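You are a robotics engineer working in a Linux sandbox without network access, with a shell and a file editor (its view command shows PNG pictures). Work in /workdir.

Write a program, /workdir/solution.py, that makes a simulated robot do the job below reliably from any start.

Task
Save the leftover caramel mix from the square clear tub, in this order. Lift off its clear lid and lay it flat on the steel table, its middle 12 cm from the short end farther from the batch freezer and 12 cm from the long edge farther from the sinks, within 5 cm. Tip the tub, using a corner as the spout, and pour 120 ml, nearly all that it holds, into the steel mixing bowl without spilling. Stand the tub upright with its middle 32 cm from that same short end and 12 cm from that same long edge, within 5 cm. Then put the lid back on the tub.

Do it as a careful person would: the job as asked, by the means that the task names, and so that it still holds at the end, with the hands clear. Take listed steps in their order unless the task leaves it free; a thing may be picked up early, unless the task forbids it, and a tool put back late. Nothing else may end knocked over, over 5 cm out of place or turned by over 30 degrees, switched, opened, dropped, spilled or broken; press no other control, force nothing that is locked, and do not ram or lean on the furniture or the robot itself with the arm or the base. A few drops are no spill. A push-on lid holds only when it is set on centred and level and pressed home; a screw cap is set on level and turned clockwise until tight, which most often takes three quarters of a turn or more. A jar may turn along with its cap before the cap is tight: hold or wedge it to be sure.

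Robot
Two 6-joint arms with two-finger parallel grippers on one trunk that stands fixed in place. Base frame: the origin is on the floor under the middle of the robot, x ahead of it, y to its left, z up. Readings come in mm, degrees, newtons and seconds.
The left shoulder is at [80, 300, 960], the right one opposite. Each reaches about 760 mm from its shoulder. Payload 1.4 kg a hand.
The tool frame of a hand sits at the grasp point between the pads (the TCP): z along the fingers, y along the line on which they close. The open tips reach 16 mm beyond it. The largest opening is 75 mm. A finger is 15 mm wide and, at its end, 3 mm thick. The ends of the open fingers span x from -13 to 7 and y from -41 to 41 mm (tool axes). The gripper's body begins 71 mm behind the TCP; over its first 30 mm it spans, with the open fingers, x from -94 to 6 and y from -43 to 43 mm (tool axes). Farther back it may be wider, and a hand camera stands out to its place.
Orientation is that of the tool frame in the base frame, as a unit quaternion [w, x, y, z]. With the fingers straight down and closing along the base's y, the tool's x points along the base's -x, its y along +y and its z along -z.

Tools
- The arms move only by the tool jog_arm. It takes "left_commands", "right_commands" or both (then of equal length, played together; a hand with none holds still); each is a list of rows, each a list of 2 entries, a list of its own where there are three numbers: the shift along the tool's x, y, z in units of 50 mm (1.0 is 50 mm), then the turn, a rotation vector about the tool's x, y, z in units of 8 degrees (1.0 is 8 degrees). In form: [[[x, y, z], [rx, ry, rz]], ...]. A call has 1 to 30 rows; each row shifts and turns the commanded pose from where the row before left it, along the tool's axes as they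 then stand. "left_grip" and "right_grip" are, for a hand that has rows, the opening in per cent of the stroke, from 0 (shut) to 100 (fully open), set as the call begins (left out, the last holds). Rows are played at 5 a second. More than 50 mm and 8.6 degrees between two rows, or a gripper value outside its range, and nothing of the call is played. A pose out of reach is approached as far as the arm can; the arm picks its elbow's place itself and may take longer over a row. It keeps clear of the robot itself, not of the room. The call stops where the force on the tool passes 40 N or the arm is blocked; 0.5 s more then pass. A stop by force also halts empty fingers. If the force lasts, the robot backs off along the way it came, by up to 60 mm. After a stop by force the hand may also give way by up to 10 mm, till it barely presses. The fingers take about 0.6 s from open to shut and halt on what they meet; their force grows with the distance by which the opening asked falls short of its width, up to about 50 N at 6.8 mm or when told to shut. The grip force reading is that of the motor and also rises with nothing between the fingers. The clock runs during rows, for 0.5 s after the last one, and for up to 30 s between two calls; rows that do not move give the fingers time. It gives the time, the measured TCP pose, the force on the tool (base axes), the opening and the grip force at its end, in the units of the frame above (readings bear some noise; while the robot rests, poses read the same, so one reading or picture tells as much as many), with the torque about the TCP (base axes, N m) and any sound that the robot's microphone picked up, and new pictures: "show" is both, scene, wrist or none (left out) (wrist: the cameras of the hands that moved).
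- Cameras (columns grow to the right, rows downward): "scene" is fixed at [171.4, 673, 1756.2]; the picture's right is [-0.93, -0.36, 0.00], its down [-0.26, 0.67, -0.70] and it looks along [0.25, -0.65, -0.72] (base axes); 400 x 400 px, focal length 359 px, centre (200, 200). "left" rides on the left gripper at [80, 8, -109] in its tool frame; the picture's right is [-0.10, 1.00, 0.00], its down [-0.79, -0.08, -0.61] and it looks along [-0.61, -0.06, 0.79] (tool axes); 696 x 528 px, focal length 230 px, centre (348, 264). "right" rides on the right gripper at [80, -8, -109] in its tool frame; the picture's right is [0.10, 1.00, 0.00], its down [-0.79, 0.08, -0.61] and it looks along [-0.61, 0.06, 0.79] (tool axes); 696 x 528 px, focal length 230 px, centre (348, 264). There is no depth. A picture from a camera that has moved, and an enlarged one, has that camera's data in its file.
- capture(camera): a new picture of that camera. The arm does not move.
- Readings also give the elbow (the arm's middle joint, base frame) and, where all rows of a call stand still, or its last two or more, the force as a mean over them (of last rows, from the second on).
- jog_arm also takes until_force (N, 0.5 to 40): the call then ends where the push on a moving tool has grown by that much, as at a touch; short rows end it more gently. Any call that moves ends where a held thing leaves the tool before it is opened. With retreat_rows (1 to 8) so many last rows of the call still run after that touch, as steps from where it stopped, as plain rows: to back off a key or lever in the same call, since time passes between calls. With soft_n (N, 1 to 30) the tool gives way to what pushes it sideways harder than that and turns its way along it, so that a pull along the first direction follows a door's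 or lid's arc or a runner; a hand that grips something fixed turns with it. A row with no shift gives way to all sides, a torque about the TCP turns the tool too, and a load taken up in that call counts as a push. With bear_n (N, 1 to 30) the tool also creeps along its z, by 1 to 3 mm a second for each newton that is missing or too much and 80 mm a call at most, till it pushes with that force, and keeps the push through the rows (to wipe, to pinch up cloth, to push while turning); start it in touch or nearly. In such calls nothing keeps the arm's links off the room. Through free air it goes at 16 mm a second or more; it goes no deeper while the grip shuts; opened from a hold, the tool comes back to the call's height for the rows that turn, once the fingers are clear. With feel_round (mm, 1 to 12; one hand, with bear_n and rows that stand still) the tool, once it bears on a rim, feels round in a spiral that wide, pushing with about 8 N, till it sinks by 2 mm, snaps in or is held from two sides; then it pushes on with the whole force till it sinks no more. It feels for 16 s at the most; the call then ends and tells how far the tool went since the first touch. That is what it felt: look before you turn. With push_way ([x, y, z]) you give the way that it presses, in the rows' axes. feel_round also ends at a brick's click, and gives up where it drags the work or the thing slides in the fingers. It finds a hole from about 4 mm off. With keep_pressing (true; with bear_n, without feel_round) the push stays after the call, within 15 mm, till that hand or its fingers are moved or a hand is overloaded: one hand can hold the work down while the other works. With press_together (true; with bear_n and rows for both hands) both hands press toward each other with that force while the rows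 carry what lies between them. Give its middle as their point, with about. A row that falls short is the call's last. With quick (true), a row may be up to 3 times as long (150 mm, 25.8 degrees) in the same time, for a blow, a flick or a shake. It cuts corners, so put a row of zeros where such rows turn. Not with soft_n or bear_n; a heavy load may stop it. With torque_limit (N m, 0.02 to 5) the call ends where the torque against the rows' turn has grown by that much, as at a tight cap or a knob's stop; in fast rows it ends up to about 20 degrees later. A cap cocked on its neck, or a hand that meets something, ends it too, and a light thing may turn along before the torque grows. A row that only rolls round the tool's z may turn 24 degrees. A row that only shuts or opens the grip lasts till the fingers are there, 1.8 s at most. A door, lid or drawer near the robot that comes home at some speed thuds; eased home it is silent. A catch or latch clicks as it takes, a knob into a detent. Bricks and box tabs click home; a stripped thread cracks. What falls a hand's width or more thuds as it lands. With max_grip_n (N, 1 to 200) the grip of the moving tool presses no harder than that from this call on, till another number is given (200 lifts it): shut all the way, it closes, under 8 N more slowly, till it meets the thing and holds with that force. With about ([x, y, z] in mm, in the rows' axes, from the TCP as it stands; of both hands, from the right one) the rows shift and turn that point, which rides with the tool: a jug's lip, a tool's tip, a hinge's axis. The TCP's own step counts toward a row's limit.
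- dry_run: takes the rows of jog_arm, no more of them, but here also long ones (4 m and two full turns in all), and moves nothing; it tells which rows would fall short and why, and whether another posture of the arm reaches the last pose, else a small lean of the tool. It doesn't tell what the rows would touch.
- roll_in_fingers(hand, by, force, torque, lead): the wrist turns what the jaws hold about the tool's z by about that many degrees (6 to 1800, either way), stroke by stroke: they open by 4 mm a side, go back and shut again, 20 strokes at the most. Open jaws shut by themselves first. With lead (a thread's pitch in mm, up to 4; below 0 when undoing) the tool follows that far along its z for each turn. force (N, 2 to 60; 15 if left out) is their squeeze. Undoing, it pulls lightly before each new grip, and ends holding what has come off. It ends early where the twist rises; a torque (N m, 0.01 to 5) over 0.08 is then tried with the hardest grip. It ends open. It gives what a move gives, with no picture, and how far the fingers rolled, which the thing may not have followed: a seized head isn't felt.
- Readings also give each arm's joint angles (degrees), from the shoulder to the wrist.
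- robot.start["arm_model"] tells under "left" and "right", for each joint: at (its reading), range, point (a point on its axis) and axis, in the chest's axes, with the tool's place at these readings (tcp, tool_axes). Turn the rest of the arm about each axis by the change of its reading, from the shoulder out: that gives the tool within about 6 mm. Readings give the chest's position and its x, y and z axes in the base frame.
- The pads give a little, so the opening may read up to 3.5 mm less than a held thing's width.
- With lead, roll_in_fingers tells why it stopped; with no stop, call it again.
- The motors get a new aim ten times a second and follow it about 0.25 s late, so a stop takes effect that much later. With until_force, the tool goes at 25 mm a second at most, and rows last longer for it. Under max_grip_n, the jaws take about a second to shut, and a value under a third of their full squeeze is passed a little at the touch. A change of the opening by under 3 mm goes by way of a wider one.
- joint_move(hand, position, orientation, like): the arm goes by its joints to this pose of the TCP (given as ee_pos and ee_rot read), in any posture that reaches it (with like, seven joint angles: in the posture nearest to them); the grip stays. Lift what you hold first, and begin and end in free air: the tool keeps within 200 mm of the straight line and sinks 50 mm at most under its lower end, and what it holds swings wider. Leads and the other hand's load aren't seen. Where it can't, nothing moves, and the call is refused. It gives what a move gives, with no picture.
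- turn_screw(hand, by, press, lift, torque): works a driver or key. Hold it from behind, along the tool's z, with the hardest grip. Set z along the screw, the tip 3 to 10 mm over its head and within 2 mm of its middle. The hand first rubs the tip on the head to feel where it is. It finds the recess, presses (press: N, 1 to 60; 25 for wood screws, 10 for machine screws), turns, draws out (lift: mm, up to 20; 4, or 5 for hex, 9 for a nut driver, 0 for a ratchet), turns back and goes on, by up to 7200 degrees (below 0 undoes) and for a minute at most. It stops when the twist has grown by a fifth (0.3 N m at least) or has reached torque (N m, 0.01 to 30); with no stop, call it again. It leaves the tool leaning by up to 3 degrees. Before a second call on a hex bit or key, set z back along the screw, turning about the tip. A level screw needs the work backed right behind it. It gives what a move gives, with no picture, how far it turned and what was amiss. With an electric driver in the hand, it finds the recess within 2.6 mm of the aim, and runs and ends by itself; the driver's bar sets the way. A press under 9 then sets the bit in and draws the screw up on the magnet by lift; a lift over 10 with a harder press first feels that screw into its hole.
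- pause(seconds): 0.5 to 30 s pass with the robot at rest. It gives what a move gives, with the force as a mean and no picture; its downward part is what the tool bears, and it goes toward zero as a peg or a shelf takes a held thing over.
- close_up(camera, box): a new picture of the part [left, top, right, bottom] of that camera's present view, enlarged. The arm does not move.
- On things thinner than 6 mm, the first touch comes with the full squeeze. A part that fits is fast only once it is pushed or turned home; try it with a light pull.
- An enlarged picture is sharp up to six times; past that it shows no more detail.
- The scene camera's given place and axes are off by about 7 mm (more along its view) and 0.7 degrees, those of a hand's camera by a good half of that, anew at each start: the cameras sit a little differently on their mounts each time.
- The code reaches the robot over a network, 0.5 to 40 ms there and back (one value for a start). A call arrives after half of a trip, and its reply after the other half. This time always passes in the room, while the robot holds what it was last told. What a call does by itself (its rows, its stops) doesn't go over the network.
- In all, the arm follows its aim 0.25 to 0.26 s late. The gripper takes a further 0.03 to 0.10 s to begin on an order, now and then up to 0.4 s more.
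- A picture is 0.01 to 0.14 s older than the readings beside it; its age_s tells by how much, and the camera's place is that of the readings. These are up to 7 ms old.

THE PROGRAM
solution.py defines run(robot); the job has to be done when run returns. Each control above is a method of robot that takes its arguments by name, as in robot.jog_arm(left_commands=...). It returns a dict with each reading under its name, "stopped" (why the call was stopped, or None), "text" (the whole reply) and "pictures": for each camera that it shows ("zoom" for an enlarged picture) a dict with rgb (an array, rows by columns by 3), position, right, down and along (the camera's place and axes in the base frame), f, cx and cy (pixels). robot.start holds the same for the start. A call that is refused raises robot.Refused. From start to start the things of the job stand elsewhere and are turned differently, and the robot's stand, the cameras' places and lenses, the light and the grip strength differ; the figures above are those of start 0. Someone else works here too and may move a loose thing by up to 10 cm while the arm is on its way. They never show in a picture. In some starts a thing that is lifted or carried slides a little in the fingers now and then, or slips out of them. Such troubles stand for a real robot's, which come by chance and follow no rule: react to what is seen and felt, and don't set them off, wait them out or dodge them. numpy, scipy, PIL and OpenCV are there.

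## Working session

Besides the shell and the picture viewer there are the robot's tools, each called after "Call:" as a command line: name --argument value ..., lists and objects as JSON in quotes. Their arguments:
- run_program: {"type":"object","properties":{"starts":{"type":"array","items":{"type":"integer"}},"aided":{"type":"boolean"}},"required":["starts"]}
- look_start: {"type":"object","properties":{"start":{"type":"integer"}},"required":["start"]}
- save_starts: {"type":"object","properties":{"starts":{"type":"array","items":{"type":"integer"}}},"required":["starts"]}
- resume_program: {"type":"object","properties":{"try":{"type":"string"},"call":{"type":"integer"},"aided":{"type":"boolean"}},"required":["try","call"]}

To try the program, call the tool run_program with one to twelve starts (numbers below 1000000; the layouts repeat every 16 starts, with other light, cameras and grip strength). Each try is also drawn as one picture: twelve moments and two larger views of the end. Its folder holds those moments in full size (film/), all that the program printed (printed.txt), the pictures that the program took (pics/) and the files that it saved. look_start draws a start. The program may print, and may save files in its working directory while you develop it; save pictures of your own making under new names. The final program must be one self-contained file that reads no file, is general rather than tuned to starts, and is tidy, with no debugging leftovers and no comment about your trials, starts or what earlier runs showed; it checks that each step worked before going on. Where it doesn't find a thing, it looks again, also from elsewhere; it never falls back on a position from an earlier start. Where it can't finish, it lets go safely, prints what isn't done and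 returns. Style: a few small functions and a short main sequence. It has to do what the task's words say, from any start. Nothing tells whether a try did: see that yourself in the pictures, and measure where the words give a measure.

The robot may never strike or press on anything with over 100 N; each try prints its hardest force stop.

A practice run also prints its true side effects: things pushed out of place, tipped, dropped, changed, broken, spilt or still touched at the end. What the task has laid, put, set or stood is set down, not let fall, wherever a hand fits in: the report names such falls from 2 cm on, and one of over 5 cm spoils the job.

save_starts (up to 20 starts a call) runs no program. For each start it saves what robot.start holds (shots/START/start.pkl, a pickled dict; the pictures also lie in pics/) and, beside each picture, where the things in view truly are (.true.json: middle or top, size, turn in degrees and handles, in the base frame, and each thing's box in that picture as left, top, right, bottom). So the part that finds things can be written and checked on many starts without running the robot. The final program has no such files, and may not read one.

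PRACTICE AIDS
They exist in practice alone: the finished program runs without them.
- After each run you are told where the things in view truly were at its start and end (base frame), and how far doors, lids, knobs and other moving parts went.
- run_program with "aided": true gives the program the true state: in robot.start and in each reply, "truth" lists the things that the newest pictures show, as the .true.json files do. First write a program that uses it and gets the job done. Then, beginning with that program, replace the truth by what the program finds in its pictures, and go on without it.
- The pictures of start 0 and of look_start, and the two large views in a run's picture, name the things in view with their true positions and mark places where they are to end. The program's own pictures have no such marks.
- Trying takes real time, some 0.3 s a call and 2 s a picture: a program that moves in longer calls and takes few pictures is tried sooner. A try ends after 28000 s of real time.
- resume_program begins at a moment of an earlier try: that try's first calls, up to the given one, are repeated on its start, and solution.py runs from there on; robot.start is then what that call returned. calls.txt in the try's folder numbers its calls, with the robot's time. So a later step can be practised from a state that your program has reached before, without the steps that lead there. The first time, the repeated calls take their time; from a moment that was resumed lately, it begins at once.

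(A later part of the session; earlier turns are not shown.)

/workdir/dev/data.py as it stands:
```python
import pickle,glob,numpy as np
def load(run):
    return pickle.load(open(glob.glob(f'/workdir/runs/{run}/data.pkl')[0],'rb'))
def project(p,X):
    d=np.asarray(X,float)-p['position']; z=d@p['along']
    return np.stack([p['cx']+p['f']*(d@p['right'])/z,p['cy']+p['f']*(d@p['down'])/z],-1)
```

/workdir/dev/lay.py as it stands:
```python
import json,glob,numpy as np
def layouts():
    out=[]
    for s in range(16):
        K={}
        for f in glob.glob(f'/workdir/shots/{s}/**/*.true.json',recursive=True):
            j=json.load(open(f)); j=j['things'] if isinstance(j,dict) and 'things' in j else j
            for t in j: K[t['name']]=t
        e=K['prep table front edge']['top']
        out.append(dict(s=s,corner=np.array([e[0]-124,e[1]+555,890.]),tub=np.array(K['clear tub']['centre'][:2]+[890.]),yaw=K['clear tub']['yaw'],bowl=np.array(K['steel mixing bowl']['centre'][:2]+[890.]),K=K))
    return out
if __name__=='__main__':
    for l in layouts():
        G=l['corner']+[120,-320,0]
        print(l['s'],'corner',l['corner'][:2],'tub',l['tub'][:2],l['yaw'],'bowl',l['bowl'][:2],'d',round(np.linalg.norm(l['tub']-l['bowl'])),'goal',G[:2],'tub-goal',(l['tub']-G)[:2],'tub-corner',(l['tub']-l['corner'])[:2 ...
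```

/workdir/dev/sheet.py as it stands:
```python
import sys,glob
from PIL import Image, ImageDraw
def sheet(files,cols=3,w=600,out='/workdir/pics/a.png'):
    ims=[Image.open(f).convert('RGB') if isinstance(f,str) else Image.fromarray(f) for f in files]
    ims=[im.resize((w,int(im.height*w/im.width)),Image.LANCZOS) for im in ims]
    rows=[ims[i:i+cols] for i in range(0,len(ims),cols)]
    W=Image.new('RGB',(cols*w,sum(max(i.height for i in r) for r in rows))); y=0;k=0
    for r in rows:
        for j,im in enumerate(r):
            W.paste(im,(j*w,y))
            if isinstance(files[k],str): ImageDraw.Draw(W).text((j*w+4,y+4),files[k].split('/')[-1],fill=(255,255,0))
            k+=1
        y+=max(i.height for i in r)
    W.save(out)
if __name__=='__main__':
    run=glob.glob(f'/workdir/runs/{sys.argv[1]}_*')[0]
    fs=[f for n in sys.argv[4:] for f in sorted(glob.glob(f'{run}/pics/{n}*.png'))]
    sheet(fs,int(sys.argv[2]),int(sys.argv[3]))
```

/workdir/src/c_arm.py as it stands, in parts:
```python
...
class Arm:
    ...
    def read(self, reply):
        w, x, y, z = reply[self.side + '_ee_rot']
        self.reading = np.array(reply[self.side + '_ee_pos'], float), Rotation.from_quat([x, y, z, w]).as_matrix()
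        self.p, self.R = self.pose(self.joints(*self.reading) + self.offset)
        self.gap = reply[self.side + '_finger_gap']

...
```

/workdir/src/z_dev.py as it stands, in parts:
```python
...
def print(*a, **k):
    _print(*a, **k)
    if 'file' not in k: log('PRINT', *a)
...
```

```bash
cd /workdir/src; cat d_steps.py; cat ../dev/off.py; ls /workdir /workdir/dev; ls /workdir/tries | tail -30
```

```text
# ---------------------------------------------------------------- finding things

def viewpoint(arm, target, distance, aside):
    """The steepest pose within reach from which the camera sees a point at that distance."""
    azimuth = np.degrees(np.arctan2(*(target - arm.shoulder)[1::-1])) + aside
    for down in range(55, 10, -5):
        R = hand(azimuth, 81 - down)
        p = target - turn('z', azimuth) @ turn('y', down) @ [distance, 0, 0] - R @ arm.eye.position
        if arm.room((p, R)) > 5:
            break
    return p, R


def spot(arm, model, near):
    """The upright pose of a thing near a point as the camera sees it from where it is, or None."""
    for scale in (1.5, 2.8, 1.5):
        view = arm.view(near + model * [scale, scale, 1])
        match, p, R = view.fit(model, view.search(model, near, 80 * scale))
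        if model is LID:
            match = min(match, 2 * view.match(HANDLE, p, R))
        if scale > 2:
            near = np.r_[p[:2], near[2]]
        elif match > 0.42 and apart(p, near) < 45:
            return upright(model, p, R)
    return None


def find(arm, name, model, *places, plausible=lambda p: True):
    """Looks for a thing at each of the places, and then again from other sides."""
    for distance, aside in ((340, 0), (350, 15), (350, -15), (430, 0)):
        for near in places:
            arm.swing(*viewpoint(arm, near + model.mean((0, 1)) * 0.8, distance, aside))
            thing = spot(arm, model, near)
            if thing and plausible(thing[0]):
                return thing
    raise Trouble(f'the {name} was not found')


def confirm(arm, model, thing):
    """A close look on the way to a thing; it corrects the pose, or tells that the thing has been moved."""
    view = arm.view(thing[0] + model * 1.3 @ thing[1].T)
    match, p, R = view.fit(model, [thing, *view.search(model, thing[0], 110)])
    p, R = upright(model, p, R)
    if match < 0.25 or apart(p, thing[0]) > 25:
        raise Trouble('a thing is no longer where it was seen')
    return p, turn('z', heading(R, np.degrees(np.arctan2(thing[1][1, 0], thing[1][0, 0]))))


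def clear_of(thing, radius, height, *poses):
    """Whether the gripper's body and its camera stay out of an upright cylinder at these poses."""
    points = np.concatenate([p + GRIPPER @ R.T for p, R in poses]) - thing
    return ((np.hypot(points[:, 0], points[:, 1]) > radius) | (points[:, 2] > height)).all()


# ---------------------------------------------------------------- the lid

def on_tub(lid):
    return lid[2] > TABLE + 50


def lid_grasp(arm, lid, goal, tub):
    """The hand's lean, and its angle to the handle, with which both places are within reach."""
    def reaches(thing, skew, lean):
        R = hand(heading(thing[1], -25) + skew, lean)
        low, high = (thing[0] + UP * 13, R), (thing[0] + UP * 50, R)
        return arm.room(low, high) > 3 and (on_tub(thing[0]) or clear_of(tub, 115, 110, low))

    options = [(lean + 1.5 * max(lean - TABLE_LEAN, 0) + abs(skew), lean, skew)
               for lean in range(45, 80 if on_tub(lid[0]) else TABLE_LEAN + 1, 2)
               if reaches(goal, 0, min(lean, TABLE_LEAN)) for skew in range(-40, 41, 5) if reaches(lid, skew, lean)]
    if not options:
        raise Trouble('the lid is out of reach')
    return min(options)[1:]


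def look_down(arm, p, azimuth, lean, **how):
    arm.move(*arm.raised((p + turn('z', azimuth) @ [-65, 0, 0], hand(azimuth, min(lean, 50))), 100), **how)


def take_lid(arm, lid, goal, tub):
    """Lifts the lid by its handle; gives the hand's lean and how far ahead of the lid's middle it holds."""
    lean, skew = lid_grasp(arm, lid, goal, tub)
    azimuth = heading(lid[1], -25) + skew
    look_down(arm, lid[0], azimuth, lean, opening=70)
    lid = confirm(arm, LID, lid)
    azimuth = heading(lid[1], azimuth - skew) + skew
    p, R = lid[0] + UP * 16, hand(azimuth, lean)
    arm.hover(p, R)
    arm.touch_down(p, R)
    arm.grasp(12, 24)
    ahead = (turn('z', -azimuth) @ (arm.p - p))[0]
    arm.move(p + UP * 25, step=8)
    if not on_tub(p):
        arm.shift(away(p, tub, 215), step=10)
    arm.move(*arm.raised(arm.aim, CARRY - arm.aim[0][2]), step=15)
    return min(lean, TABLE_LEAN), ahead


def put_lid(arm, goal, lean, ahead):
    """Sets the held lid down; the hand still holds it."""
    azimuth = heading(goal[1], -25)
    p, R = goal[0] + turn('z', azimuth) @ [ahead, 0, 16], hand(azimuth, lean)
    arm.move(*arm.raised((p, R), CARRY - p[2]))
    arm.hover(p, R)
    arm.touch_down(p, R)


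def seat_lid(arm):
    """Bears lightly on the lid with loose fingers and circles, so that it drops into the rim."""
    arm.picked = None
    arm.grip(25)
    p, R = arm.aim[0] - UP * 4, arm.aim[1]
    radii = np.r_[np.linspace(8, 18, 10), np.linspace(18, 8, 10)]
    circle = [p + turn('z', 40 * k) @ [r, 0, 0] for k, r in enumerate(radii)]
    arm.follow([(at, R) for at in [p, *circle, p]], learn=0)


# ---------------------------------------------------------------- the tub

class Pinch:
    """A hold on the tub's side wall. The hand is rolled outward so that rim and wall wedge between the pads."""
    KINDS = ((55, 30, 8, 24), (60, 26, 8, 27), (48, 36, 5, 20), (64, 21, 10, 29))       # lean, depth, along, roll

    def __init__(self, arm, quarter, kind):
        lean, depth, along, roll = kind
        self.arm, self.quarter, self.half = arm, quarter, np.array((81, 88) if quarter % 2 else (88, 81))
        self.rolled = turn('x', -arm.sign * roll)
        self.p = np.array([along, arm.sign * (self.half[1] - 8), 100]) - self.rolled @ UP * depth
        self.R = self.rolled @ hand(0, lean)

    def frame(self, tub):
        """The tub's pose with x along the held wall."""
        return tub[0], turn('z', heading(tub[1]) + 90 * self.quarter)

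    def at(self, frame, back=0, out=0):
        """The hand's pose on the tub, or drawn back and out from it."""
        return frame[0] + frame[1] @ (self.p + self.rolled @ [-back, 0, out]), frame[1] @ self.R

    def room(self, frame, bowl):
        """The joints' room for this hold, up to 10 degrees; below zero where the bowl is in the way."""
        if not clear_of(bowl, 142, 132, self.at(frame), self.at(frame, 0, 30)):
            return -1
        return min(self.arm.room(self.at(frame), self.at(frame, 0, 65), self.at(frame, 80, 110)), 10)

    def pouring(self, target, toward, tilt):
        """The hand's pose with the wall's far corner tipped over a point, the tub just clear of the bowl's rim."""
        T = turn('z', toward) @ turn('y', tilt) @ turn('z', 45)
        spout = np.r_[(self.half - 14) * [1, -1], 100]
        corners = np.array([[60, -57, 0], [60, 57, 0], [-60, -57, 0], [80, -77, 100]])
        height = 155 + max(45 - tilt, 0) / 2 - ((corners - spout) @ T.T)[:, 2].min()
        return self.at((target + turn('z', toward) @ [-15, 0, height] - T @ spout, T))

    def aim_pour(self, bowl):
        """The point in the bowl and the direction for which the pour is within reach, or None."""
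        for short in (0, 20, 40, 55):
            target = bowl - [short, 0, 0]
            room, toward = max((self.arm.room(*(self.pouring(target, toward, t) for t in (10, 45, 92))), toward)
                               for toward in range(-115, -40, 5))
            if room > 4:
                return target, toward
        return None


def pinches(arm):
    return [Pinch(arm, quarter, kind) for kind in Pinch.KINDS for quarter in (0, 1, -1)]


def pouring_pinch(arm, tub, bowl):
    """A pinch with which the tub can be taken, lifted past the bowl and poured, or None."""
    ranked = sorted(((pinch.room(pinch.frame(tub), bowl), pinch) for pinch in pinches(arm)), key=lambda c: -c[0])
    return next((pinch for room, pinch in ranked if room > 3 and apart(tub[0], bowl) > 245 and pinch.aim_pour(bowl)), None)


def take_tub(pinch, model, tub):
    """Pinches the tub's wall; gives the tub's pose with x along that wall."""
    arm, frame = pinch.arm, pinch.frame(tub)
    arm.move(*pinch.at(frame, 80, 110), opening=42)
    p, R = confirm(arm, model, tub)
    frame = p, R @ tub[1].T @ frame[1]
    arm.move(*pinch.at(frame, 0, 85))
    arm.move(*pinch.at(frame, 0, 58), step=10, learn=0.7)
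    arm.move(*pinch.at(frame, 0, 8), step=10, learn=0.7, slack=16)
    arm.move(*pinch.at(frame), step=10, learn=0, slack=16)
    arm.grasp(10, 22)
    return frame


def slide_tub(arms, model, tub, goal, bowl):
    """Slides the tub over the table to a pose."""
    angle = heading(goal[1], heading(tub[1])) - heading(tub[1])

    def there(pinch):
        return goal[0], turn('z', angle) @ pinch.frame(tub)[1]

    room, pinch = max(((min(c.room(c.frame(tub), bowl), c.room(there(c), bowl)), c) for c in pinches(arms)), key=lambda c: c[0])
    if room < 0:
        raise Trouble('the tub is out of reach')
    frame = take_tub(pinch, model, tub)
    pinch.arm.move(*pinch.at((np.r_[goal[0][:2], frame[0][2]], there(pinch)[1])), step=8, turn_step=3, learn=0)
    pinch.arm.let_go()


def pour(pinch, bowl):
    """Lifts the held tub and tips it over the bowl until nearly all has run out; gives the bowl's place."""
    arm, start, tilt = pinch.arm, pinch.arm.aim, POUR_TILT
    for height in (20, 40, 70, 100, 155):
        arm.move(*arm.raised(start, height), step=12)
    aim = pinch.aim_pour(bowl)
    arm.follow([pinch.pouring(*aim, t) for t in (10, 25, 40)], step=20, turn_step=4)
    for _ in range(8):
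        arm.move(*pinch.pouring(*aim, 45), step=15, turn_step=2)
        seen = spot(arm, BOWL, bowl)
        if not seen or not pinch.aim_pour(seen[0]):
            raise Trouble('the bowl is no longer under the tub')
        if apart(seen[0], bowl) > 20:
            bowl = np.r_[seen[0][:2], bowl[2]]
            aim = pinch.aim_pour(bowl)
            continue
        rest = caramel_left(pinch)
        if rest < 14 or tilt > 95:
            break
        for t in (55, 65, tilt - 6, tilt):
            arm.move(*pinch.pouring(*aim, t), step=10, turn_step=1.5)
        arm.robot.pause(seconds=5)
        arm.follow([pinch.pouring(*aim, t) for t in (65, 50)], step=20, turn_step=4)
        tilt += 3
    arm.follow([pinch.pouring(*aim, t) for t in (25, 10)], step=20, turn_step=5)
    return bowl


def caramel_left(pinch):
    pinch.arm.robot.pause(seconds=2)
    pinch.arm.view()
    return 130


def stand_tub(pinch, goal, bowl):
    """Stands the held tub as near to the goal as the arm reaches, turned so that the other hand can put the lid on."""
    arm = pinch.arm
    for shift in sorted(itertools.product(range(-200, 101, 10), range(-150, 11, 10), [0]), key=np.linalg.norm):
        frames = [(goal + shift, turn('z', azimuth)) for azimuth in range(-40, 75, 5)]
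        options = [(abs(heading(frame[1] @ turn('z', 90 * pinch.quarter), -20) + 20) - 2 * room, k)
                   for k, frame in enumerate(frames) for room in [pinch.room(frame, bowl)] if room > 4]
        if options:
            break
    else:
        raise Trouble("the tub's place is out of reach")
    pose = pinch.at(frames[min(options)[1]])
    arm.move(*arm.raised(pose, 160))
    arm.hover(*pose)
    arm.touch_down(*pose)
    arm.let_go()
    return goal + shift


# ---------------------------------------------------------------- the job

def first_sight(view, model, near):
    return view.fit(model, view.search(model, np.array([*near, TABLE]), 220))[1]


class Job:
    """The steps. Each one looks, returns True if it sees its work done, and otherwise does the next part of it.

    Places are kept as the left camera sees them; the right one sees them shifted by self.shift.
    """

    def __init__(self, robot):
        self.left, self.right = Arm(robot, 'left'), Arm(robot, 'right')
        self.tub = self.lid = self.bowl = self.lid_goal = self.tub_goal = self.corner = None
        self.shift, self.poured = np.zeros(3), False

    def survey(self):
        """find the tub, the bowl and the table's corner"""
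        for arm in (self.left, self.right):
            arm.move(np.r_[arm.p[0] - 15, arm.p[1], max(arm.p[2], TABLE + 80)])
            arm.posture(PARK)
        self.bowl = first_sight(self.right.look_around()[1], BOWL, (520, -280))
        self.right.posture(PARK)
        views = self.left.look_around()
        self.tub = find(self.left, 'tub', CLOSED_TUB, first_sight(views[2], CLOSED_TUB, (520, 20)))
        self.corner = table_corner(views, self.tub[0])
        self.lid = self.tub[0] + SEAT, self.tub[1]
        self.lid_goal, self.tub_goal = self.corner + LID_PLACE, self.corner + TUB_PLACE
        return True

    def find_lid(self):
        tub = self.tub[0]
        self.lid = find(self.left, 'lid', LID, self.lid[0], tub + SEAT, tub + [0, 170, 0], self.lid_goal, tub,
                        plausible=lambda p: on_tub(p) == (apart(p, tub) < 130))

    def find_tub(self, model):
        self.tub = find(self.left, 'tub', model, np.r_[self.tub[0][:2], self.corner[2]], self.tub_goal - [0, 100, 0])

    def lid_to_table(self):
        goal = self.lid_goal + away(self.lid_goal, self.tub[0], 190, 30), np.eye(3)
        put_lid(self.left, goal, *take_lid(self.left, self.lid, goal, self.tub[0]))
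        self.lid = goal
        self.left.let_go()

    def lay_lid(self):
        """lay the lid at its place on the table"""
        self.find_lid()
        if not on_tub(self.lid[0]) and apart(self.lid[0], self.lid_goal) < 38:
            return True
        if on_tub(self.lid[0]):
            self.tub = self.lid[0] - SEAT, self.lid[1]
        self.lid_to_table()

    def empty_tub(self):
        """pour the caramel into the bowl"""
        if self.poured:
            return True
        self.find_tub(FULL_TUB)
        self.left.posture(PARK)
        self.bowl = find(self.right, 'bowl', BOWL, self.bowl, self.tub[0] - [0, 300, 0])[0]
        tub = find(self.right, 'tub', FULL_TUB, np.r_[self.tub[0][:2], self.bowl[2]])
        self.shift = np.clip(tub[0] - self.tub[0], -45, 45)
        pinch = pouring_pinch(self.right, tub, self.bowl)
        if pinch:
            table = take_tub(pinch, FULL_TUB, tub)[0][2]
            self.bowl = pour(pinch, np.r_[self.bowl[:2], table])
            self.poured = True
            place = stand_tub(pinch, np.r_[(self.tub_goal + self.shift)[:2], table], self.bowl)
            self.tub = place - self.shift, self.tub[1]
        self.right.posture(PARK)
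        if not pinch:
            self.make_room(tub)

    def make_room(self, tub):
        """Slides the tub with the left hand by as little as lets the right one take it."""
        moves = itertools.product(range(-120, 61, 20), range(0, 161, 20), range(-30, 31, 15))
        for x, y, angle in sorted(moves, key=np.linalg.norm):
            R, goal = turn('z', angle) @ tub[1], self.tub[0] + [x, y, 0]
            if goal[0] > self.corner[0] + 75 and apart(goal, self.lid[0]) > 195 and \
                    all(pouring_pinch(self.right, (tub[0] + [x, y, 0] + d, R), self.bowl) for d in ([0, -18, 0], [12, 0, 0])):
                slide_tub(self.left, FULL_TUB, self.tub, (goal, R), self.bowl - self.shift)
                self.tub = goal, R
                return
        raise Trouble('there is no place from which the tub can be poured')

    def place_tub(self):
        """stand the tub at its place"""
        self.find_tub(RIM)
        if apart(self.tub[0], self.tub_goal) < 28 and -55 < heading(self.tub[1], -20) < 15:
            return True
        slide_tub(self.left, RIM, self.tub, (self.tub_goal, turn('z', -15)), self.bowl - self.shift)
        self.tub = self.tub_goal, self.tub[1]

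    def close_tub(self):
        """put the lid back on the tub"""
        self.find_lid()
        if on_tub(self.lid[0]):
            return True
        if not self.place_tub():
            return False
        hold = take_lid(self.left, self.lid, (self.tub[0] + SEAT, self.tub[1]), self.tub[0])
        look_down(self.left, self.tub[0] + SEAT, heading(self.tub[1], -25), hold[0])
        self.tub = confirm(self.left, RIM, self.tub)
        put_lid(self.left, (self.tub[0] + SEAT, self.tub[1]), *hold)
        self.lid = self.tub[0] + SEAT, self.tub[1]
        seat_lid(self.left)
        self.left.let_go()

    def attempt(self, step):
        """Repeats a step until it is seen to be done; after any trouble the hands first let go and withdraw."""
        for _ in range(7):
            try:
                if step():
                    return True
            except (Trouble, self.left.robot.Refused) as trouble:
                print(f'Trouble: {trouble}')
                self.withdraw()
        return False

    def withdraw(self):
        for arm in (self.left, self.right):
            try:
                arm.withdraw()
            except (Trouble, arm.robot.Refused) as trouble:
                print(f'Trouble while withdrawing: {trouble}')


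def run(robot):
    job = Job(robot)
    steps = [job.survey, job.lay_lid, job.empty_tub, job.place_tub, job.close_tub]
    while steps and job.attempt(steps[0]):
        steps.pop(0)
    job.withdraw()
    print('Not done: ' + '; '.join(step.__doc__ for step in steps) if steps else 'Done.')
import sys,time,glob,pickle
for f in ('a_head','b_see','c_arm','d_steps'): exec(open(f'/workdir/src/{f}.py').read())
from data import load
from lay import layouts
np.set_printoptions(precision=1,suppress=True,linewidth=190)
class Fake(Arm):
    def __init__(s,side):
        s.side=side; s.sign=1 if side=='left' else -1; s.shoulder=np.array([60,300*s.sign,960.]); s.offset=np.zeros(6)
        class E: position=np.array([80,8*s.sign,-109.])
        s.eye=E
def V(d):
    v=View(d['pic']); v.position,v.axes=d['position'],d['axes']; return v
def part(v,m,p,R):
    f=blur(edge_field(v.layers,1.2),0.7*v.f/np.linalg.norm(p-v.position)); return v.match(m,p,R,f)
def enh(rgb,gain=6):
    g=rgb.astype(np.float32); return np.clip(128+gain*(cv2.GaussianBlur(g,(0,0),0.8)-cv2.GaussianBlur(g,(0,0),7)),0,255).astype(np.uint8)
def dots(img,v,m,p,R,c=(255,0,0)):
    for u in v.project(p+m.mean(1)@R.T): cv2.circle(img,(int(round(u.real)),int(round(u.imag))),1,c,-1)
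    return img
from sheet import sheet
/workdir:
dev
pics
runs
shots
solution.py
src
start0

/workdir/dev:
arm.py
collect.py
data.py
dump.py
dv.py
geo.py
kin.py
lay.py
lib0.py
lib1.py
lib2.py
man.py
off.py
r2.py
rect.py
see.py
sheet.py
src_v1
sv.py
t1.py
t10.py
t11.py
t12.py
t13.py
t14.py
t15.py
t16.py
t2.py
t3.py
t4.py
t5.py
t6.py
t7.py
t8.py
t9.py
vol.pyls: cannot access '/workdir/tries': No such file or directory
```

```bash
cd /workdir; ls runs | tail -20; cat dev/data.py dev/lay.py dev/sheet.py dev/t15.py dev/t16.py; ls runs/019_start0
```

```text
016_start2
016_start3
016_start4
016_start6
016_start7
016_start8
016_start9
017_start2
018_start0
018_start1
018_start12
018_start14
018_start3
018_start4
018_start8
018_start9
019_start0
019_start12
019_start4
019_start8
import pickle,glob,numpy as np
def load(run):
    return pickle.load(open(glob.glob(f'/workdir/runs/{run}/data.pkl')[0],'rb'))
def project(p,X):
    d=np.asarray(X,float)-p['position']; z=d@p['along']
    return np.stack([p['cx']+p['f']*(d@p['right'])/z,p['cy']+p['f']*(d@p['down'])/z],-1)
import json,glob,numpy as np
def layouts():
    out=[]
    for s in range(16):
        K={}
        for f in glob.glob(f'/workdir/shots/{s}/**/*.true.json',recursive=True):
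            j=json.load(open(f)); j=j['things'] if isinstance(j,dict) and 'things' in j else j
            for t in j: K[t['name']]=t
        e=K['prep table front edge']['top']
        out.append(dict(s=s,corner=np.array([e[0]-124,e[1]+555,890.]),tub=np.array(K['clear tub']['centre'][:2]+[890.]),yaw=K['clear tub']['yaw'],bowl=np.array(K['steel mixing bowl']['centre'][:2]+[890.]),K=K))
    return out
if __name__=='__main__':
    for l in layouts():
        G=l['corner']+[120,-320,0]
        print(l['s'],'corner',l['corner'][:2],'tub',l['tub'][:2],l['yaw'],'bowl',l['bowl'][:2],'d',round(np.linalg.norm(l['tub']-l['bowl'])),'goal',G[:2],'tub-goal',(l['tub']-G)[:2],'tub-corner',(l['tub']-l['corner'])[:2],'bowl-corner',(l['bowl']-l['corner'])[:2])
import sys,glob
from PIL import Image, ImageDraw
def sheet(files,cols=3,w=600,out='/workdir/pics/a.png'):
    ims=[Image.open(f).convert('RGB') if isinstance(f,str) else Image.fromarray(f) for f in files]
    ims=[im.resize((w,int(im.height*w/im.width)),Image.LANCZOS) for im in ims]
    rows=[ims[i:i+cols] for i in range(0,len(ims),cols)]
    W=Image.new('RGB',(cols*w,sum(max(i.height for i in r) for r in rows))); y=0;k=0
    for r in rows:
        for j,im in enumerate(r):
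            W.paste(im,(j*w,y))
            if isinstance(files[k],str): ImageDraw.Draw(W).text((j*w+4,y+4),files[k].split('/')[-1],fill=(255,255,0))
            k+=1
        y+=max(i.height for i in r)
    W.save(out)
if __name__=='__main__':
    run=glob.glob(f'/workdir/runs/{sys.argv[1]}_*')[0]
    fs=[f for n in sys.argv[4:] for f in sorted(glob.glob(f'{run}/pics/{n}*.png'))]
    sheet(fs,int(sys.argv[2]),int(sys.argv[3]))
exec(open('off.py').read())
# interior of the tub on a grid
g=np.mgrid[-74:74:1.,-67:67:1.,0:100:1.].reshape(3,-1).T+0.5
def inside(g,a0,a1,r,z0):
    a=a0+(a1-a0)*g[:,2]/100; d=np.maximum(np.abs(g[:,:2])-np.c_[a-r,a-7-r],0); return (np.hypot(*d.T)<r)&(g[:,2]>z0)
G=g[inside(g,65,73.5,20,3)]
print('level of 130 ml',np.sort(G[:,2])[130000])
def cap(t):
    T=turn('y',t)@turn('z',45); z=(G@T.T)[:,2]; lip=z[G[:,2]>99].min(); return (z<lip).sum()/1000
print({t:round(cap(t),1) for t in (55,60,65,70,72,74,76,78,80,81,82,84,86,88)})
for r in ('019_start0','019_start8','019_start12','019_start4'):
    out=[];k=0
    for d in load(r):
        if d['who']!='pool': continue
        pp,pR,half=d['pinch']; hp,hR=d['hand']; T=hR@pR.T; o=hp-T@pp; v=V(d)
        corner=o+T@np.r_[(half-30)*[1,-1],15]; u=v.project(corner); dist=np.linalg.norm(corner-v.position)
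        rgb=cv2.GaussianBlur(v.rgb,(0,0),1).astype(float); warm=(rgb[...,0]-rgb[...,2])/(rgb.sum(2)+30)
        n,lab,st,cen=cv2.connectedComponentsWithStats(np.uint8(warm>0.13))
        c=[(round(abs(cen[i]@[1,1j]-u)*dist/v.f),int(st[i,4]*(dist/v.f)**2)) for i in range(1,n) if st[i,4]>8 and abs(cen[i]@[1,1j]-u)*dist/v.f<90]
        tt=69+3*k+d['truth']['clear tub']['tilt']-45; k+=1
        print(r[-7:],'tilt',tt,'cap',round(cap(tt)),'dist',round(dist),c,'warm',round(float(warm[int(u.imag),int(u.real)]),2),round(float(np.median(warm)),2))
exec(open('off.py').read())
ims=[]
for r in ('019_start0','019_start8','019_start12','019_start4'):
    n=0
    for k,d in enumerate(load(r)):
        if d['who']!='probe' or (r=='019_start0' and 60<k<100): continue
        v=V(d); m=globals()[d['name']]; _,p,R=d['result']
        s0,p0,R0=v.fit(m,[(p,R)]); s,p1,R1=v.fit(m,[(p,R),*v.search(m,p,110)]); p0=upright(m,p0,R0)[0]; p1=upright(m,p1,R1)[0]
        neg=max(v.fit(m,[(p+dd,R)])[0] for dd in (R@[35,0,0],R@[-35,0,0],R@[0,35,0],R@[0,-35,0]))
        print(r[-7:],k,d['name'],d['where'][-1],'h',round(d['tcp'][2]-p[2]),f'local {s0:.2f} d{np.linalg.norm(p0-p):.0f} | search {s:.2f} d{np.linalg.norm(p1-p):.0f} | neg {neg:.2f}',flush=True)
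        if r=='019_start12': ims.append(dots(v.rgb.copy(),v,m,p,R))
print(len(ims)); sheet(ims[4:],4,380)
calls.txt
data.pkl
film
film.png
log.txt
pics
printed.txt
solution.py
```

```bash
cd /workdir; grep -v '^\[[ 0-9.]*\]    [lr] ' runs/019_start0/log.txt | cut -c1-230
```

```text
[ 10  12.4] FIT 0 first_sight BOWL 0.80  [ 542.7 -234.8  889.3] h72 tilt [-0.6 -0.6] err [12.7  5.2 -0.2] yaw -17.6 :: pan l [514, 12, 996] y-8 t0 | clear [514, 12, 940] y-9 t0 | steel [530, -240, 952] y-90 t0
[ 17  21.5] FIT 1 first_sight CLOSED_TUB 0.59  [519.2  14.  896.9] h-9 tilt [-0.5 -0.3] err [5.2 2.  6.9] yaw 0.1 :: pan l [514, 12, 996] y-8 t0 | clear [514, 12, 940] y-9 t0 | steel [530, -240, 952] y-90 t0
[ 19  25.7] FIT 2 spot CLOSED_TUB 0.71  [521.5  13.9 896.1] h-8 tilt [-0.3 -0.7] err [7.5 1.9 6.1] yaw 0.7 :: pan l [514, 12, 996] y-8 t0 | clear [514, 12, 940] y-9 t0 | steel [530, -240, 952] y-90 t0
[ 21  27.9] FIT 3 spot LID 0.65 hd 0.48 [521.2  13.6 993.4] h-8 tilt [-0.4 -0.8] err [7.2 1.6 6.4] yaw -0.3 :: pan l [514, 12, 996] y-8 t0 | clear [514, 12, 940] y-9 t0 | steel [530, -240, 952] y-90 t0
[ 23  30.1] FIT 4 confirm LID 0.53 hd 0.19 [517.1  12.5 993.4] h-8 tilt [-0.4 -1. ] err [3.1 0.5 6.4] yaw -0.2 :: pan l [514, 12, 996] y-8 t0 | clear [514, 12, 940] y-9 t0 | steel [530, -240, 952] y-90 t0
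[ 36  39.3]      true pan l [515, 13, 996] y-8 t0 | clear [514, 12, 940] y-8 t0 | steel [530, -240, 952] y-90 t0 tcp [ 519.3   10.7 1010.2]
[ 49  53.7]      true pan l [510, 303, 899] y0 t0 | clear [514, 12, 940] y-9 t0 | steel [530, -240, 952] y-90 t0 tcp [514.  299.5 912.1]
[ 53  58.8] FIT 9 spot LID 0.73 hd 0.77 [516.9 304.2 893.4] h-0 tilt [-0.2  0.7] err [6.9 1.2 3.4] yaw -0.4 :: pan l [510, 303, 899] y0 t0 | clear [514, 12, 940] y-9 t0 | steel [530, -240, 952] y-90 t0
[ 55  61.6] FIT 10 spot FULL_TUB 0.71  [521.8  12.9 895.4] h-8 tilt [-0.5 -0.5] err [7.8 0.9 5.4] yaw 0.7 :: pan l [510, 303, 899] y0 t0 | clear [514, 12, 940] y-9 t0 | steel [530, -240, 952] y-90 t0
[ 58  67.7] FIT 11 spot BOWL 0.83  [ 537.  -238.   893.2] h73 tilt [-0.2 -0.7] err [7.  2.  3.7] yaw -16.8 :: pan l [510, 303, 899] y0 t0 | clear [514, 12, 940] y-9 t0 | steel [530, -240, 952] y-90 t0
[ 60  70.3] FIT 12 spot FULL_TUB 0.67  [523.   12.2 893.3] h-9 tilt [ 0.9 -0.2] err [9.  0.2 3.3] yaw 0.4 :: pan l [510, 303, 899] y0 t0 | clear [514, 12, 940] y-9 t0 | steel [530, -240, 952] y-90 t0
[ 63  76.9] FIT 13 confirm FULL_TUB 0.43  [512.1  14.1 895. ] h-9 tilt [ 0.4 -0.4] err [-1.9  2.1  5. ] yaw 0.4 :: pan l [510, 303, 899] y0 t0 | clear [514, 12, 940] y-9 t0 | steel [530, -240, 952] y-90 t0
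[ 74  84.7]      true pan l [510, 303, 899] y0 t0 | clear [515, 14, 940] y-8 t0 | steel [530, -240, 952] y-90 t0 tcp [530.3  71.9 967.5]
[ 77  88.9]      true pan l [510, 303, 899] y0 t0 | clear [520, 29, 940] y-24 t0 | steel [530, -240, 952] y-90 t0 tcp [551.9  80.7 967.6]
[ 81  93.9] FIT 19 spot FULL_TUB 0.65  [527.5  29.2 895.7] h-24 tilt [-0.5 -0.2] err [7.5 0.2 5.7] yaw 0.2 :: pan l [510, 303, 899] y0 t0 | clear [520, 29, 940] y-24 t0 | steel [530, -240, 952] y-90 t0
[ 84  99.7] FIT 20 spot BOWL 0.85  [ 536.9 -237.5  893. ] h-43 tilt [-0.2 -0.4] err [6.9 2.5 3.5] yaw 46.6 :: pan l [510, 303, 899] y0 t0 | clear [520, 29, 940] y-24 t0 | steel [530, -240, 952] y-90 t0
[ 86 102.3] FIT 21 spot FULL_TUB 0.71  [528.5  29.1 892.7] h-24 tilt [ 0.9 -0.4] err [8.5 0.1 2.7] yaw -0.1 :: pan l [510, 303, 899] y0 t0 | clear [520, 29, 940] y-24 t0 | steel [530, -240, 952] y-90 t0
[ 88 105.9] FIT 22 confirm FULL_TUB 0.41  [524.4  37.5 891.5] h-24 tilt [ 1.5 -0.6] err [4.4 8.5 1.5] yaw 0.3 :: pan l [510, 303, 899] y0 t0 | clear [520, 29, 940] y-24 t0 | steel [530, -240, 952] y-90 t0
[ 99 113.2]      true pan l [510, 303, 899] y0 t0 | clear [520, 28, 941] y-24 t1 | steel [530, -240, 952] y-90 t0 tcp [507.7 -21.2 964.6]
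[107 124.2] FIT 28 spot BOWL 0.51  [ 544.  -232.7  891.7] h44 tilt [ 1.7 -0.6] err [14.   7.3  2.2] yaw -46.2 :: pan l [510, 303, 899] y0 t0 | clear [475, -137, 1141] y-11 t46 | steel [530, -240, 952] y-90 t0
[110 127.2] POOL 130 pan l [510, 303, 899] y0 t0 | clear [475, -137, 1140] y-11 t46 | steel [530, -240, 952] y-90 t0
[118 141.8] FIT 30 spot BOWL 0.61  [ 539.6 -231.4  891.9] h-24 tilt [ 0.3 -1.5] err [9.6 8.6 2.4] yaw 65.9 :: pan l [510, 303, 899] y0 t0 | clear [472, -136, 1139] y-10 t47 | steel [530, -240, 952] y-90 t0
[121 144.8] POOL 130 pan l [510, 303, 899] y0 t0 | clear [472, -136, 1140] y-10 t47 | steel [530, -240, 952] y-90 t0
[129 160.1] FIT 32 spot BOWL 0.61  [ 539.4 -231.1  892. ] h-56 tilt [ 0.1 -1.4] err [9.4 8.9 2.5] yaw 34.0 :: pan l [510, 303, 899] y0 t0 | clear [473, -136, 1137] y-10 t47 | steel [530, -240, 952] y-90 t0
[132 163.0] POOL 130 pan l [510, 303, 899] y0 t0 | clear [473, -136, 1137] y-10 t47 | steel [530, -240, 952] y-90 t0
[140 178.9] FIT 34 spot BOWL 0.67  [ 539.2 -231.1  891.9] h-36 tilt [ 0.2 -1.4] err [9.2 8.9 2.4] yaw 54.1 :: pan l [510, 303, 899] y0 t0 | clear [472, -136, 1138] y-10 t47 | steel [530, -240, 952] y-90 t0
[143 181.8] POOL 130 pan l [510, 303, 899] y0 t0 | clear [472, -136, 1138] y-10 t47 | steel [530, -240, 952] y-90 t0
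[151 198.1] FIT 36 spot BOWL 0.69  [ 539.4 -231.7  892.2] h51 tilt [ 0.2 -1.4] err [9.4 8.3 2.7] yaw -38.8 :: pan l [510, 303, 899] y0 t0 | clear [474, -137, 1138] y-10 t47 | steel [530, -240, 952] y-90 t0
[154 201.0] POOL 130 pan l [510, 303, 899] y0 t0 | clear [474, -137, 1138] y-10 t47 | steel [530, -240, 952] y-90 t0
[162 217.9] FIT 38 spot BOWL 0.67  [ 540.  -231.1  891.6] h-57 tilt [-0.1 -1.6] err [10.   8.9  2.1] yaw 33.2 :: pan l [510, 303, 899] y0 t0 | clear [473, -137, 1139] y-10 t47 | steel [530, -240, 952] y-90 t0
[165 220.9] POOL 130 pan l [510, 303, 899] y0 t0 | clear [473, -137, 1140] y-10 t47 | steel [530, -240, 952] y-90 t0
[173 238.5] FIT 40 spot BOWL 0.70  [ 539.5 -231.1  891.5] h-16 tilt [-0.  -1.5] err [9.5 8.9 2. ] yaw 74.0 :: pan l [510, 303, 899] y0 t0 | clear [474, -136, 1138] y-10 t46 | steel [530, -240, 952] y-90 t0
[176 241.5] POOL 130 pan l [510, 303, 899] y0 t0 | clear [474, -136, 1138] y-10 t46 | steel [530, -240, 952] y-90 t0
[184 259.6] FIT 42 spot BOWL 0.68  [ 539.6 -231.2  891.5] h5 tilt [ 0.1 -1.5] err [9.6 8.8 2. ] yaw -85.2 :: pan l [510, 303, 899] y0 t0 | clear [472, -137, 1138] y-11 t47 | steel [530, -240, 952] y-90 t0
[187 262.5] POOL 130 pan l [510, 303, 899] y0 t0 | clear [472, -137, 1139] y-11 t47 | steel [530, -240, 952] y-90 t0
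[201 290.5]      true pan l [510, 303, 899] y0 t0 | clear [503, 96, 940] y-22 t0 | steel [530, -240, 952] y-90 t0 tcp [502.2  47.1 987.8]
[206 300.3] FIT 44 spot RIM 0.52  [500.7  72.7 893.7] h-28 tilt [-0.5 -1. ] err [ 8.7 -0.3  3.7] yaw -0.5 :: pan l [510, 303, 899] y0 t0 | clear [492, 73, 940] y-28 t0 | steel [530, -240, 952] y-90 t0
[208 302.4] FIT 45 confirm RIM 0.53  [499.8  71.1 890.2] h-32 tilt [-1.1  1.5] err [ 7.8 -1.9  0.2] yaw -3.6 :: pan l [510, 303, 899] y0 t0 | clear [492, 73, 940] y-28 t0 | steel [530, -240, 952] y-90 t0
[219 309.6]      true pan l [510, 303, 899] y0 t0 | clear [493, 75, 942] y-29 t2 | steel [530, -240, 952] y-90 t0 tcp [539.7 118.1 963.8]
[222 312.9]      true pan l [510, 303, 899] y0 t0 | clear [503, 95, 940] y-13 t0 | steel [530, -240, 952] y-90 t0 tcp [533.7 151.7 962.8]
[226 318.0] FIT 51 spot RIM 0.56  [511.3  95.1 894.1] h-13 tilt [-0.2 -1.2] err [8.3 0.1 4.1] yaw -0.1 :: pan l [510, 303, 899] y0 t0 | clear [503, 95, 940] y-13 t0 | steel [530, -240, 952] y-90 t0
[228 320.7] FIT 52 spot LID 0.71 hd 0.76 [516.7 305.6 893.2] h-0 tilt [-0.3  0.9] err [6.7 2.6 3.2] yaw -0.1 :: pan l [510, 303, 899] y0 t0 | clear [503, 95, 940] y-13 t0 | steel [530, -240, 952] y-90 t0
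[230 323.6] FIT 53 spot RIM 0.57  [511.2  94.6 894.4] h-13 tilt [-0.2 -1.1] err [ 8.2 -0.4  4.4] yaw 0.0 :: pan l [510, 303, 899] y0 t0 | clear [503, 95, 940] y-13 t0 | steel [530, -240, 952] y-90 t0
[232 326.5] FIT 54 confirm LID 0.58 hd 0.57 [514.6 304.3 893.7] h0 tilt [ 0.1 -0.2] err [4.6 1.3 3.7] yaw 0.1 :: pan l [510, 303, 899] y0 t0 | clear [503, 95, 940] y-13 t0 | steel [530, -240, 952] y-90 t0
[245 335.4]      true pan l [510, 308, 899] y1 t0 | clear [503, 95, 940] y-13 t0 | steel [530, -240, 952] y-90 t0 tcp [521.5 304.7 910.3]
[250 341.9] FIT 59 confirm RIM 0.32  [557.1   1.8 886.5] h18 tilt [ 1.7 -0.3] err [ 54.1 -93.2  -3.5] yaw 30.7 :: pan l [433, 113, 1086] y-13 t1 | clear [503, 95, 940] y-13 t0 | steel [530, -240, 952] y-90 t0
[250 341.9] PRINT Trouble: a thing is no longer where it was seen
[260 353.3]      true pan l [516, 308, 899] y1 t0 | clear [503, 95, 940] y-13 t0 | steel [530, -240, 952] y-90 t0 tcp [527.4 304.9 911.3]
[266 363.3] FIT 60 spot LID 0.73 hd 0.77 [522.6 308.4 893. ] h1 tilt [-0.2  0.9] err [6.6 0.4 3. ] yaw -0.4 :: pan l [516, 308, 899] y1 t0 | clear [503, 95, 940] y-13 t0 | steel [530, -240, 952] y-90 t0
[268 366.1] FIT 61 spot RIM 0.54  [511.9  95.1 893.9] h-13 tilt [-0.3 -1.3] err [8.9 0.1 3.9] yaw -0.0 :: pan l [516, 308, 899] y1 t0 | clear [503, 95, 940] y-13 t0 | steel [530, -240, 952] y-90 t0
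[270 369.0] FIT 62 confirm LID 0.57 hd 0.54 [520.5 309.6 893.9] h1 tilt [ 0.2 -0.3] err [4.5 1.6 3.9] yaw 0.3 :: pan l [516, 308, 899] y1 t0 | clear [503, 95, 940] y-13 t0 | steel [530, -240, 952] y-90 t0
[283 378.0]      true pan l [516, 313, 899] y2 t0 | clear [503, 95, 940] y-13 t0 | steel [530, -240, 952] y-90 t0 tcp [525.1 309.9 910.6]
[288 384.6] FIT 67 confirm RIM 0.29  [546.3  14.8 891.4] h18 tilt [0.4 0.6] err [ 43.3 -80.2   1.4] yaw 31.1 :: pan l [435, 114, 1086] y-13 t0 | clear [503, 95, 940] y-13 t0 | steel [530, -240, 952] y-90 t0
[288 384.6] PRINT Trouble: a thing is no longer where it was seen
[298 396.0]      true pan l [520, 313, 899] y1 t0 | clear [503, 95, 940] y-13 t0 | steel [530, -240, 952] y-90 t0 tcp [529.3 310.1 911.4]
[304 405.9] FIT 68 spot LID 0.73 hd 0.78 [526.6 314.6 892.8] h1 tilt [-0.1  0.9] err [6.6 1.6 2.8] yaw 0.1 :: pan l [520, 313, 899] y1 t0 | clear [503, 95, 940] y-13 t0 | steel [530, -240, 952] y-90 t0
[306 408.7] FIT 69 spot RIM 0.53  [510.5  94.5 895.2] h-13 tilt [-0.2 -1.1] err [ 7.5 -0.5  5.2] yaw 0.1 :: pan l [520, 313, 899] y1 t0 | clear [503, 95, 940] y-13 t0 | steel [530, -240, 952] y-90 t0
[308 411.7] FIT 70 confirm LID 0.57 hd 0.52 [525.1 313.6 894.1] h2 tilt [ 0.3 -0.2] err [5.1 0.6 4.1] yaw 0.6 :: pan l [520, 313, 899] y1 t0 | clear [503, 95, 940] y-13 t0 | steel [530, -240, 952] y-90 t0
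[321 420.6]      true pan l [520, 317, 899] y2 t0 | clear [503, 95, 940] y-13 t0 | steel [530, -240, 952] y-90 t0 tcp [531.1 312.6 910.5]
[326 427.1] FIT 75 confirm RIM 0.30  [543.   35.  895.4] h-74 tilt [0.  0.2] err [ 40.  -60.    5.4] yaw -61.4 :: pan l [435, 114, 1091] y-13 t1 | clear [503, 95, 940] y-13 t0 | steel [530, -240, 952] y-90 t0
[326 427.1] PRINT Trouble: a thing is no longer where it was seen
[336 438.9]      true pan l [525, 317, 899] y2 t0 | clear [503, 95, 940] y-13 t0 | steel [530, -240, 952] y-90 t0 tcp [535.8 313.3 911.7]
[342 448.9] FIT 76 spot LID 0.74 hd 0.77 [531.4 317.5 892.7] h2 tilt [-0.3  0.8] err [6.4 0.5 2.7] yaw -0.3 :: pan l [525, 317, 899] y2 t0 | clear [503, 95, 940] y-13 t0 | steel [530, -240, 952] y-90 t0
[344 451.6] FIT 77 spot RIM 0.53  [512.   94.8 894.1] h-13 tilt [-0.3 -1.4] err [ 9.  -0.2  4.1] yaw 0.0 :: pan l [525, 317, 899] y2 t0 | clear [503, 95, 940] y-13 t0 | steel [530, -240, 952] y-90 t0
[346 454.6] FIT 78 confirm LID 0.56 hd 0.53 [529.5 318.5 893.8] h2 tilt [ 0.2 -0.2] err [4.5 1.5 3.8] yaw 0.4 :: pan l [525, 317, 899] y2 t0 | clear [503, 95, 940] y-13 t0 | steel [530, -240, 952] y-90 t0
[359 463.5]      true pan l [473, 309, 899] y-2 t0 | clear [503, 95, 940] y-13 t0 | steel [530, -240, 952] y-90 t0 tcp [536.3 319.4 910.5]
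[359 463.5] PRINT Trouble: the left hand missed its hold
[361 465.3]      true pan l [473, 311, 899] y-1 t0 | clear [503, 95, 940] y-13 t0 | steel [530, -240, 952] y-90 t0 tcp [536.9 318.7 910.5]
[367 475.2] FIT 83 spot LID 0.63 hd 0.72 [478.7 311.7 893.1] h-1 tilt [-0.1  0. ] err [6.7 1.7 3.1] yaw 0.3 :: pan l [472, 310, 899] y-1 t0 | clear [503, 95, 940] y-13 t0 | steel [530, -240, 952] y-90 t0
[368 475.2] FIT 84 spot LID 0.70 hd 0.70 [478.8 311.4 892.8] h-1 tilt [0.2 0. ] err [6.8 1.4 2.8] yaw 0.1 :: pan l [472, 310, 899] y-1 t0 | clear [503, 95, 940] y-13 t0 | steel [530, -240, 952] y-90 t0
[369 475.2] FIT 85 spot LID 0.64 hd 0.71 [478.6 311.6 893.3] h-1 tilt [ 0.1 -0.2] err [6.6 1.6 3.3] yaw 0.3 :: pan l [472, 310, 899] y-1 t0 | clear [503, 95, 940] y-13 t0 | steel [530, -240, 952] y-90 t0
[371 480.2] FIT 86 spot RIM 0.54  [510.7  94.8 895.4] h-13 tilt [ 0.1 -1.1] err [ 7.7 -0.2  5.4] yaw 0.3 :: pan l [472, 310, 899] y-1 t0 | clear [503, 95, 940] y-13 t0 | steel [530, -240, 952] y-90 t0
[373 483.3] FIT 87 confirm LID 0.52 hd 0.52 [477.2 312.  893.1] h-0 tilt [ 0.  -0.1] err [5.2 2.  3.1] yaw 0.6 :: pan l [472, 310, 899] y-1 t0 | clear [503, 95, 940] y-13 t0 | steel [530, -240, 952] y-90 t0
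[386 492.1]      true pan l [474, 315, 899] y0 t0 | clear [503, 95, 940] y-13 t0 | steel [530, -240, 952] y-90 t0 tcp [485.1 311.5 910. ]
[391 498.4] FIT 92 confirm RIM 0.30  [543.6  17.3 893.2] h17 tilt [0.4 0.6] err [ 40.6 -77.7   3.2] yaw 30.2 :: pan l [433, 114, 1086] y-13 t2 | clear [503, 95, 940] y-13 t0 | steel [530, -240, 952] y-90 t0
[391 498.4] PRINT Trouble: a thing is no longer where it was seen
[401 509.6]      true pan l [480, 314, 899] y0 t0 | clear [503, 95, 940] y-13 t0 | steel [530, -240, 952] y-90 t0 tcp [491.6 310.7 911.2]
[407 519.5] FIT 93 spot LID 0.73 hd 0.74 [487.2 316.4 892.5] h-1 tilt [-0.   0.6] err [7.2 2.4 2.5] yaw -0.6 :: pan l [480, 314, 899] y0 t0 | clear [503, 95, 940] y-13 t0 | steel [530, -240, 952] y-90 t0
[409 522.4] FIT 94 spot RIM 0.55  [512.1  94.6 895.8] h-13 tilt [-0.3 -1.3] err [ 9.1 -0.4  5.8] yaw 0.2 :: pan l [480, 314, 899] y0 t0 | clear [503, 95, 940] y-13 t0 | steel [530, -240, 952] y-90 t0
[411 525.3] FIT 95 confirm LID 0.54 hd 0.55 [485.3 316.3 893.3] h-0 tilt [ 0.1 -0.2] err [5.3 2.3 3.3] yaw -0.2 :: pan l [480, 314, 899] y0 t0 | clear [503, 95, 940] y-13 t0 | steel [530, -240, 952] y-90 t0
[424 534.2]      true pan l [482, 320, 899] y0 t0 | clear [503, 95, 940] y-13 t0 | steel [530, -240, 952] y-90 t0 tcp [492.6 315.9 910.3]
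[429 540.7] FIT 100 confirm RIM 0.29  [509.8  96.5 895. ] h-12 tilt [-0.6 -0.6] err [6.8 1.5 5. ] yaw 1.1 :: pan l [437, 114, 1087] y-13 t2 | clear [503, 95, 940] y-13 t0 | steel [530, -240, 952] y-90 t0
[441 549.1]      true pan l [507, 99, 998] y-12 t1 | clear [505, 94, 940] y-12 t0 | steel [530, -240, 952] y-90 t0 tcp [ 518.5   94.5 1013.2]
[443 554.1]      true pan l [505, 99, 996] y-11 t0 | clear [504, 100, 940] y-11 t0 | steel [530, -240, 952] y-90 t0 tcp [ 522.5   94.8 1010. ]
[445 556.1]      true pan l [505, 99, 996] y-11 t0 | clear [504, 100, 940] y-11 t0 | steel [530, -240, 952] y-90 t0 tcp [ 523.1   95.4 1009.5]
[449 561.2] FIT 104 spot LID 0.55 hd 0.31 [510.2  99.  993. ] h-11 tilt [-0.7 -1.2] err [5.2 0.  6. ] yaw 0.4 :: pan l [505, 99, 996] y-11 t0 | clear [504, 100, 940] y-11 t0 | steel [530, -240, 952] y-90 t0
[451 566.2] PRINT Done.
```

```bash
cd /workdir/dev; cat t14.py; cat > t17.py <<'E'
exec(open('off.py').read())
ims=[]
for r in ('018_start0','018_start1','018_start12','018_start14','018_start3','018_start4','018_start8','018_start9'):
    D=load(r); print(r,[(k,d.get('who'),d.get('name')) for k,d in enumerate(D)][-9:])
E
python t17.py
```

```text
exec(open('off.py').read())
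ims=[]
for r in ('019_start0','019_start8','019_start12','019_start4'):
    print(r)
    for d in load(r):
        if d['who']!='pool': continue
        pp,pR,half=d['pinch']; hp,hR=d['hand']; T=hR@pR.T; c=hp-T@pp+T@[0,0,50]; t=d['truth']['clear tub']
        print('   in hand',T.T@(np.array(t['centre'])-c),'tilt',t['tilt'],round(np.degrees(np.arccos(T[2,2])),1),'yaw',t['yaw'],round(heading(T,t['yaw']),1),{k:v for k,v in t.items() if k not in('name','centre','size','yaw','tilt','box')} if not ims else '')
        if r in('019_start0','019_start4'): ims.append(d['pic']['rgb'][0:300,250:500])
sheet(ims,8,190)
018_start0 [(7, 'find', 'TUB'), (8, 'confirm', 'TUB'), (9, 'find', 'BOWL'), (10, 'find', 'TUB'), (11, 'confirm', 'TUB'), (12, 'pour', 'BOWL'), (13, 'find', 'TUB'), (14, 'find', 'LID'), (15, 'confirm', 'LID')]
018_start1 [(3, 'confirm', 'CLOSED_TUB'), (4, 'find', 'LID'), (5, 'find', 'BOWL'), (6, 'find', 'TUB'), (7, 'confirm', 'TUB'), (8, 'pour', 'BOWL'), (9, 'find', 'TUB'), (10, 'find', 'LID'), (11, 'confirm', 'LID')]
018_start12 [(0, '<genexpr>', 'BOWL'), (1, '<genexpr>', 'CLOSED_TUB'), (2, 'find', 'CLOSED_TUB')]
018_start14 [(7, 'confirm', 'TUB'), (8, 'pour', 'BOWL'), (9, 'find', 'TUB'), (10, 'find', 'TUB'), (11, 'confirm', 'TUB'), (12, 'find', 'TUB'), (13, 'find', 'LID'), (14, 'confirm', 'LID'), (15, 'find', 'CLOSED_TUB')]
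018_start3 [(3, 'confirm', 'CLOSED_TUB'), (4, 'find', 'LID'), (5, 'find', 'BOWL'), (6, 'find', 'TUB'), (7, 'confirm', 'TUB'), (8, 'pour', 'BOWL'), (9, 'find', 'TUB'), (10, 'find', 'LID'), (11, 'confirm', 'LID')]
018_start4 [(0, '<genexpr>', 'BOWL'), (1, '<genexpr>', 'CLOSED_TUB'), (2, 'find', 'CLOSED_TUB'), (3, 'confirm', 'CLOSED_TUB'), (4, 'find', 'LID'), (5, 'find', 'BOWL'), (6, 'find', 'TUB'), (7, 'confirm', 'TUB')]
018_start8 [(0, '<genexpr>', 'BOWL'), (1, '<genexpr>', 'CLOSED_TUB'), (2, 'find', 'CLOSED_TUB'), (3, 'confirm', 'CLOSED_TUB')]
018_start9 [(4, 'find', 'LID'), (5, 'find', 'BOWL'), (6, 'find', 'TUB'), (7, 'find', 'TUB'), (8, 'confirm', 'TUB'), (9, 'find', 'BOWL'), (10, 'find', 'TUB'), (11, 'confirm', 'TUB'), (12, 'pour', 'BOWL')]
```

```bash
cd /workdir/dev; cat > t17.py <<'E'
exec(open('off.py').read())
ims=[]
for r,ks in (('018_start0',(13,)),('018_start1',(9,)),('018_start14',(12,15)),('018_start3',(9,))):
    D=load(r)
    for k in ks: ims.append(D[k]['pic']['rgb'])
D=load('019_start0'); ims.append(D[104]['pic']['rgb'])
sheet(ims,3,600)
E
python t17.py
```

```text
(no output)
```

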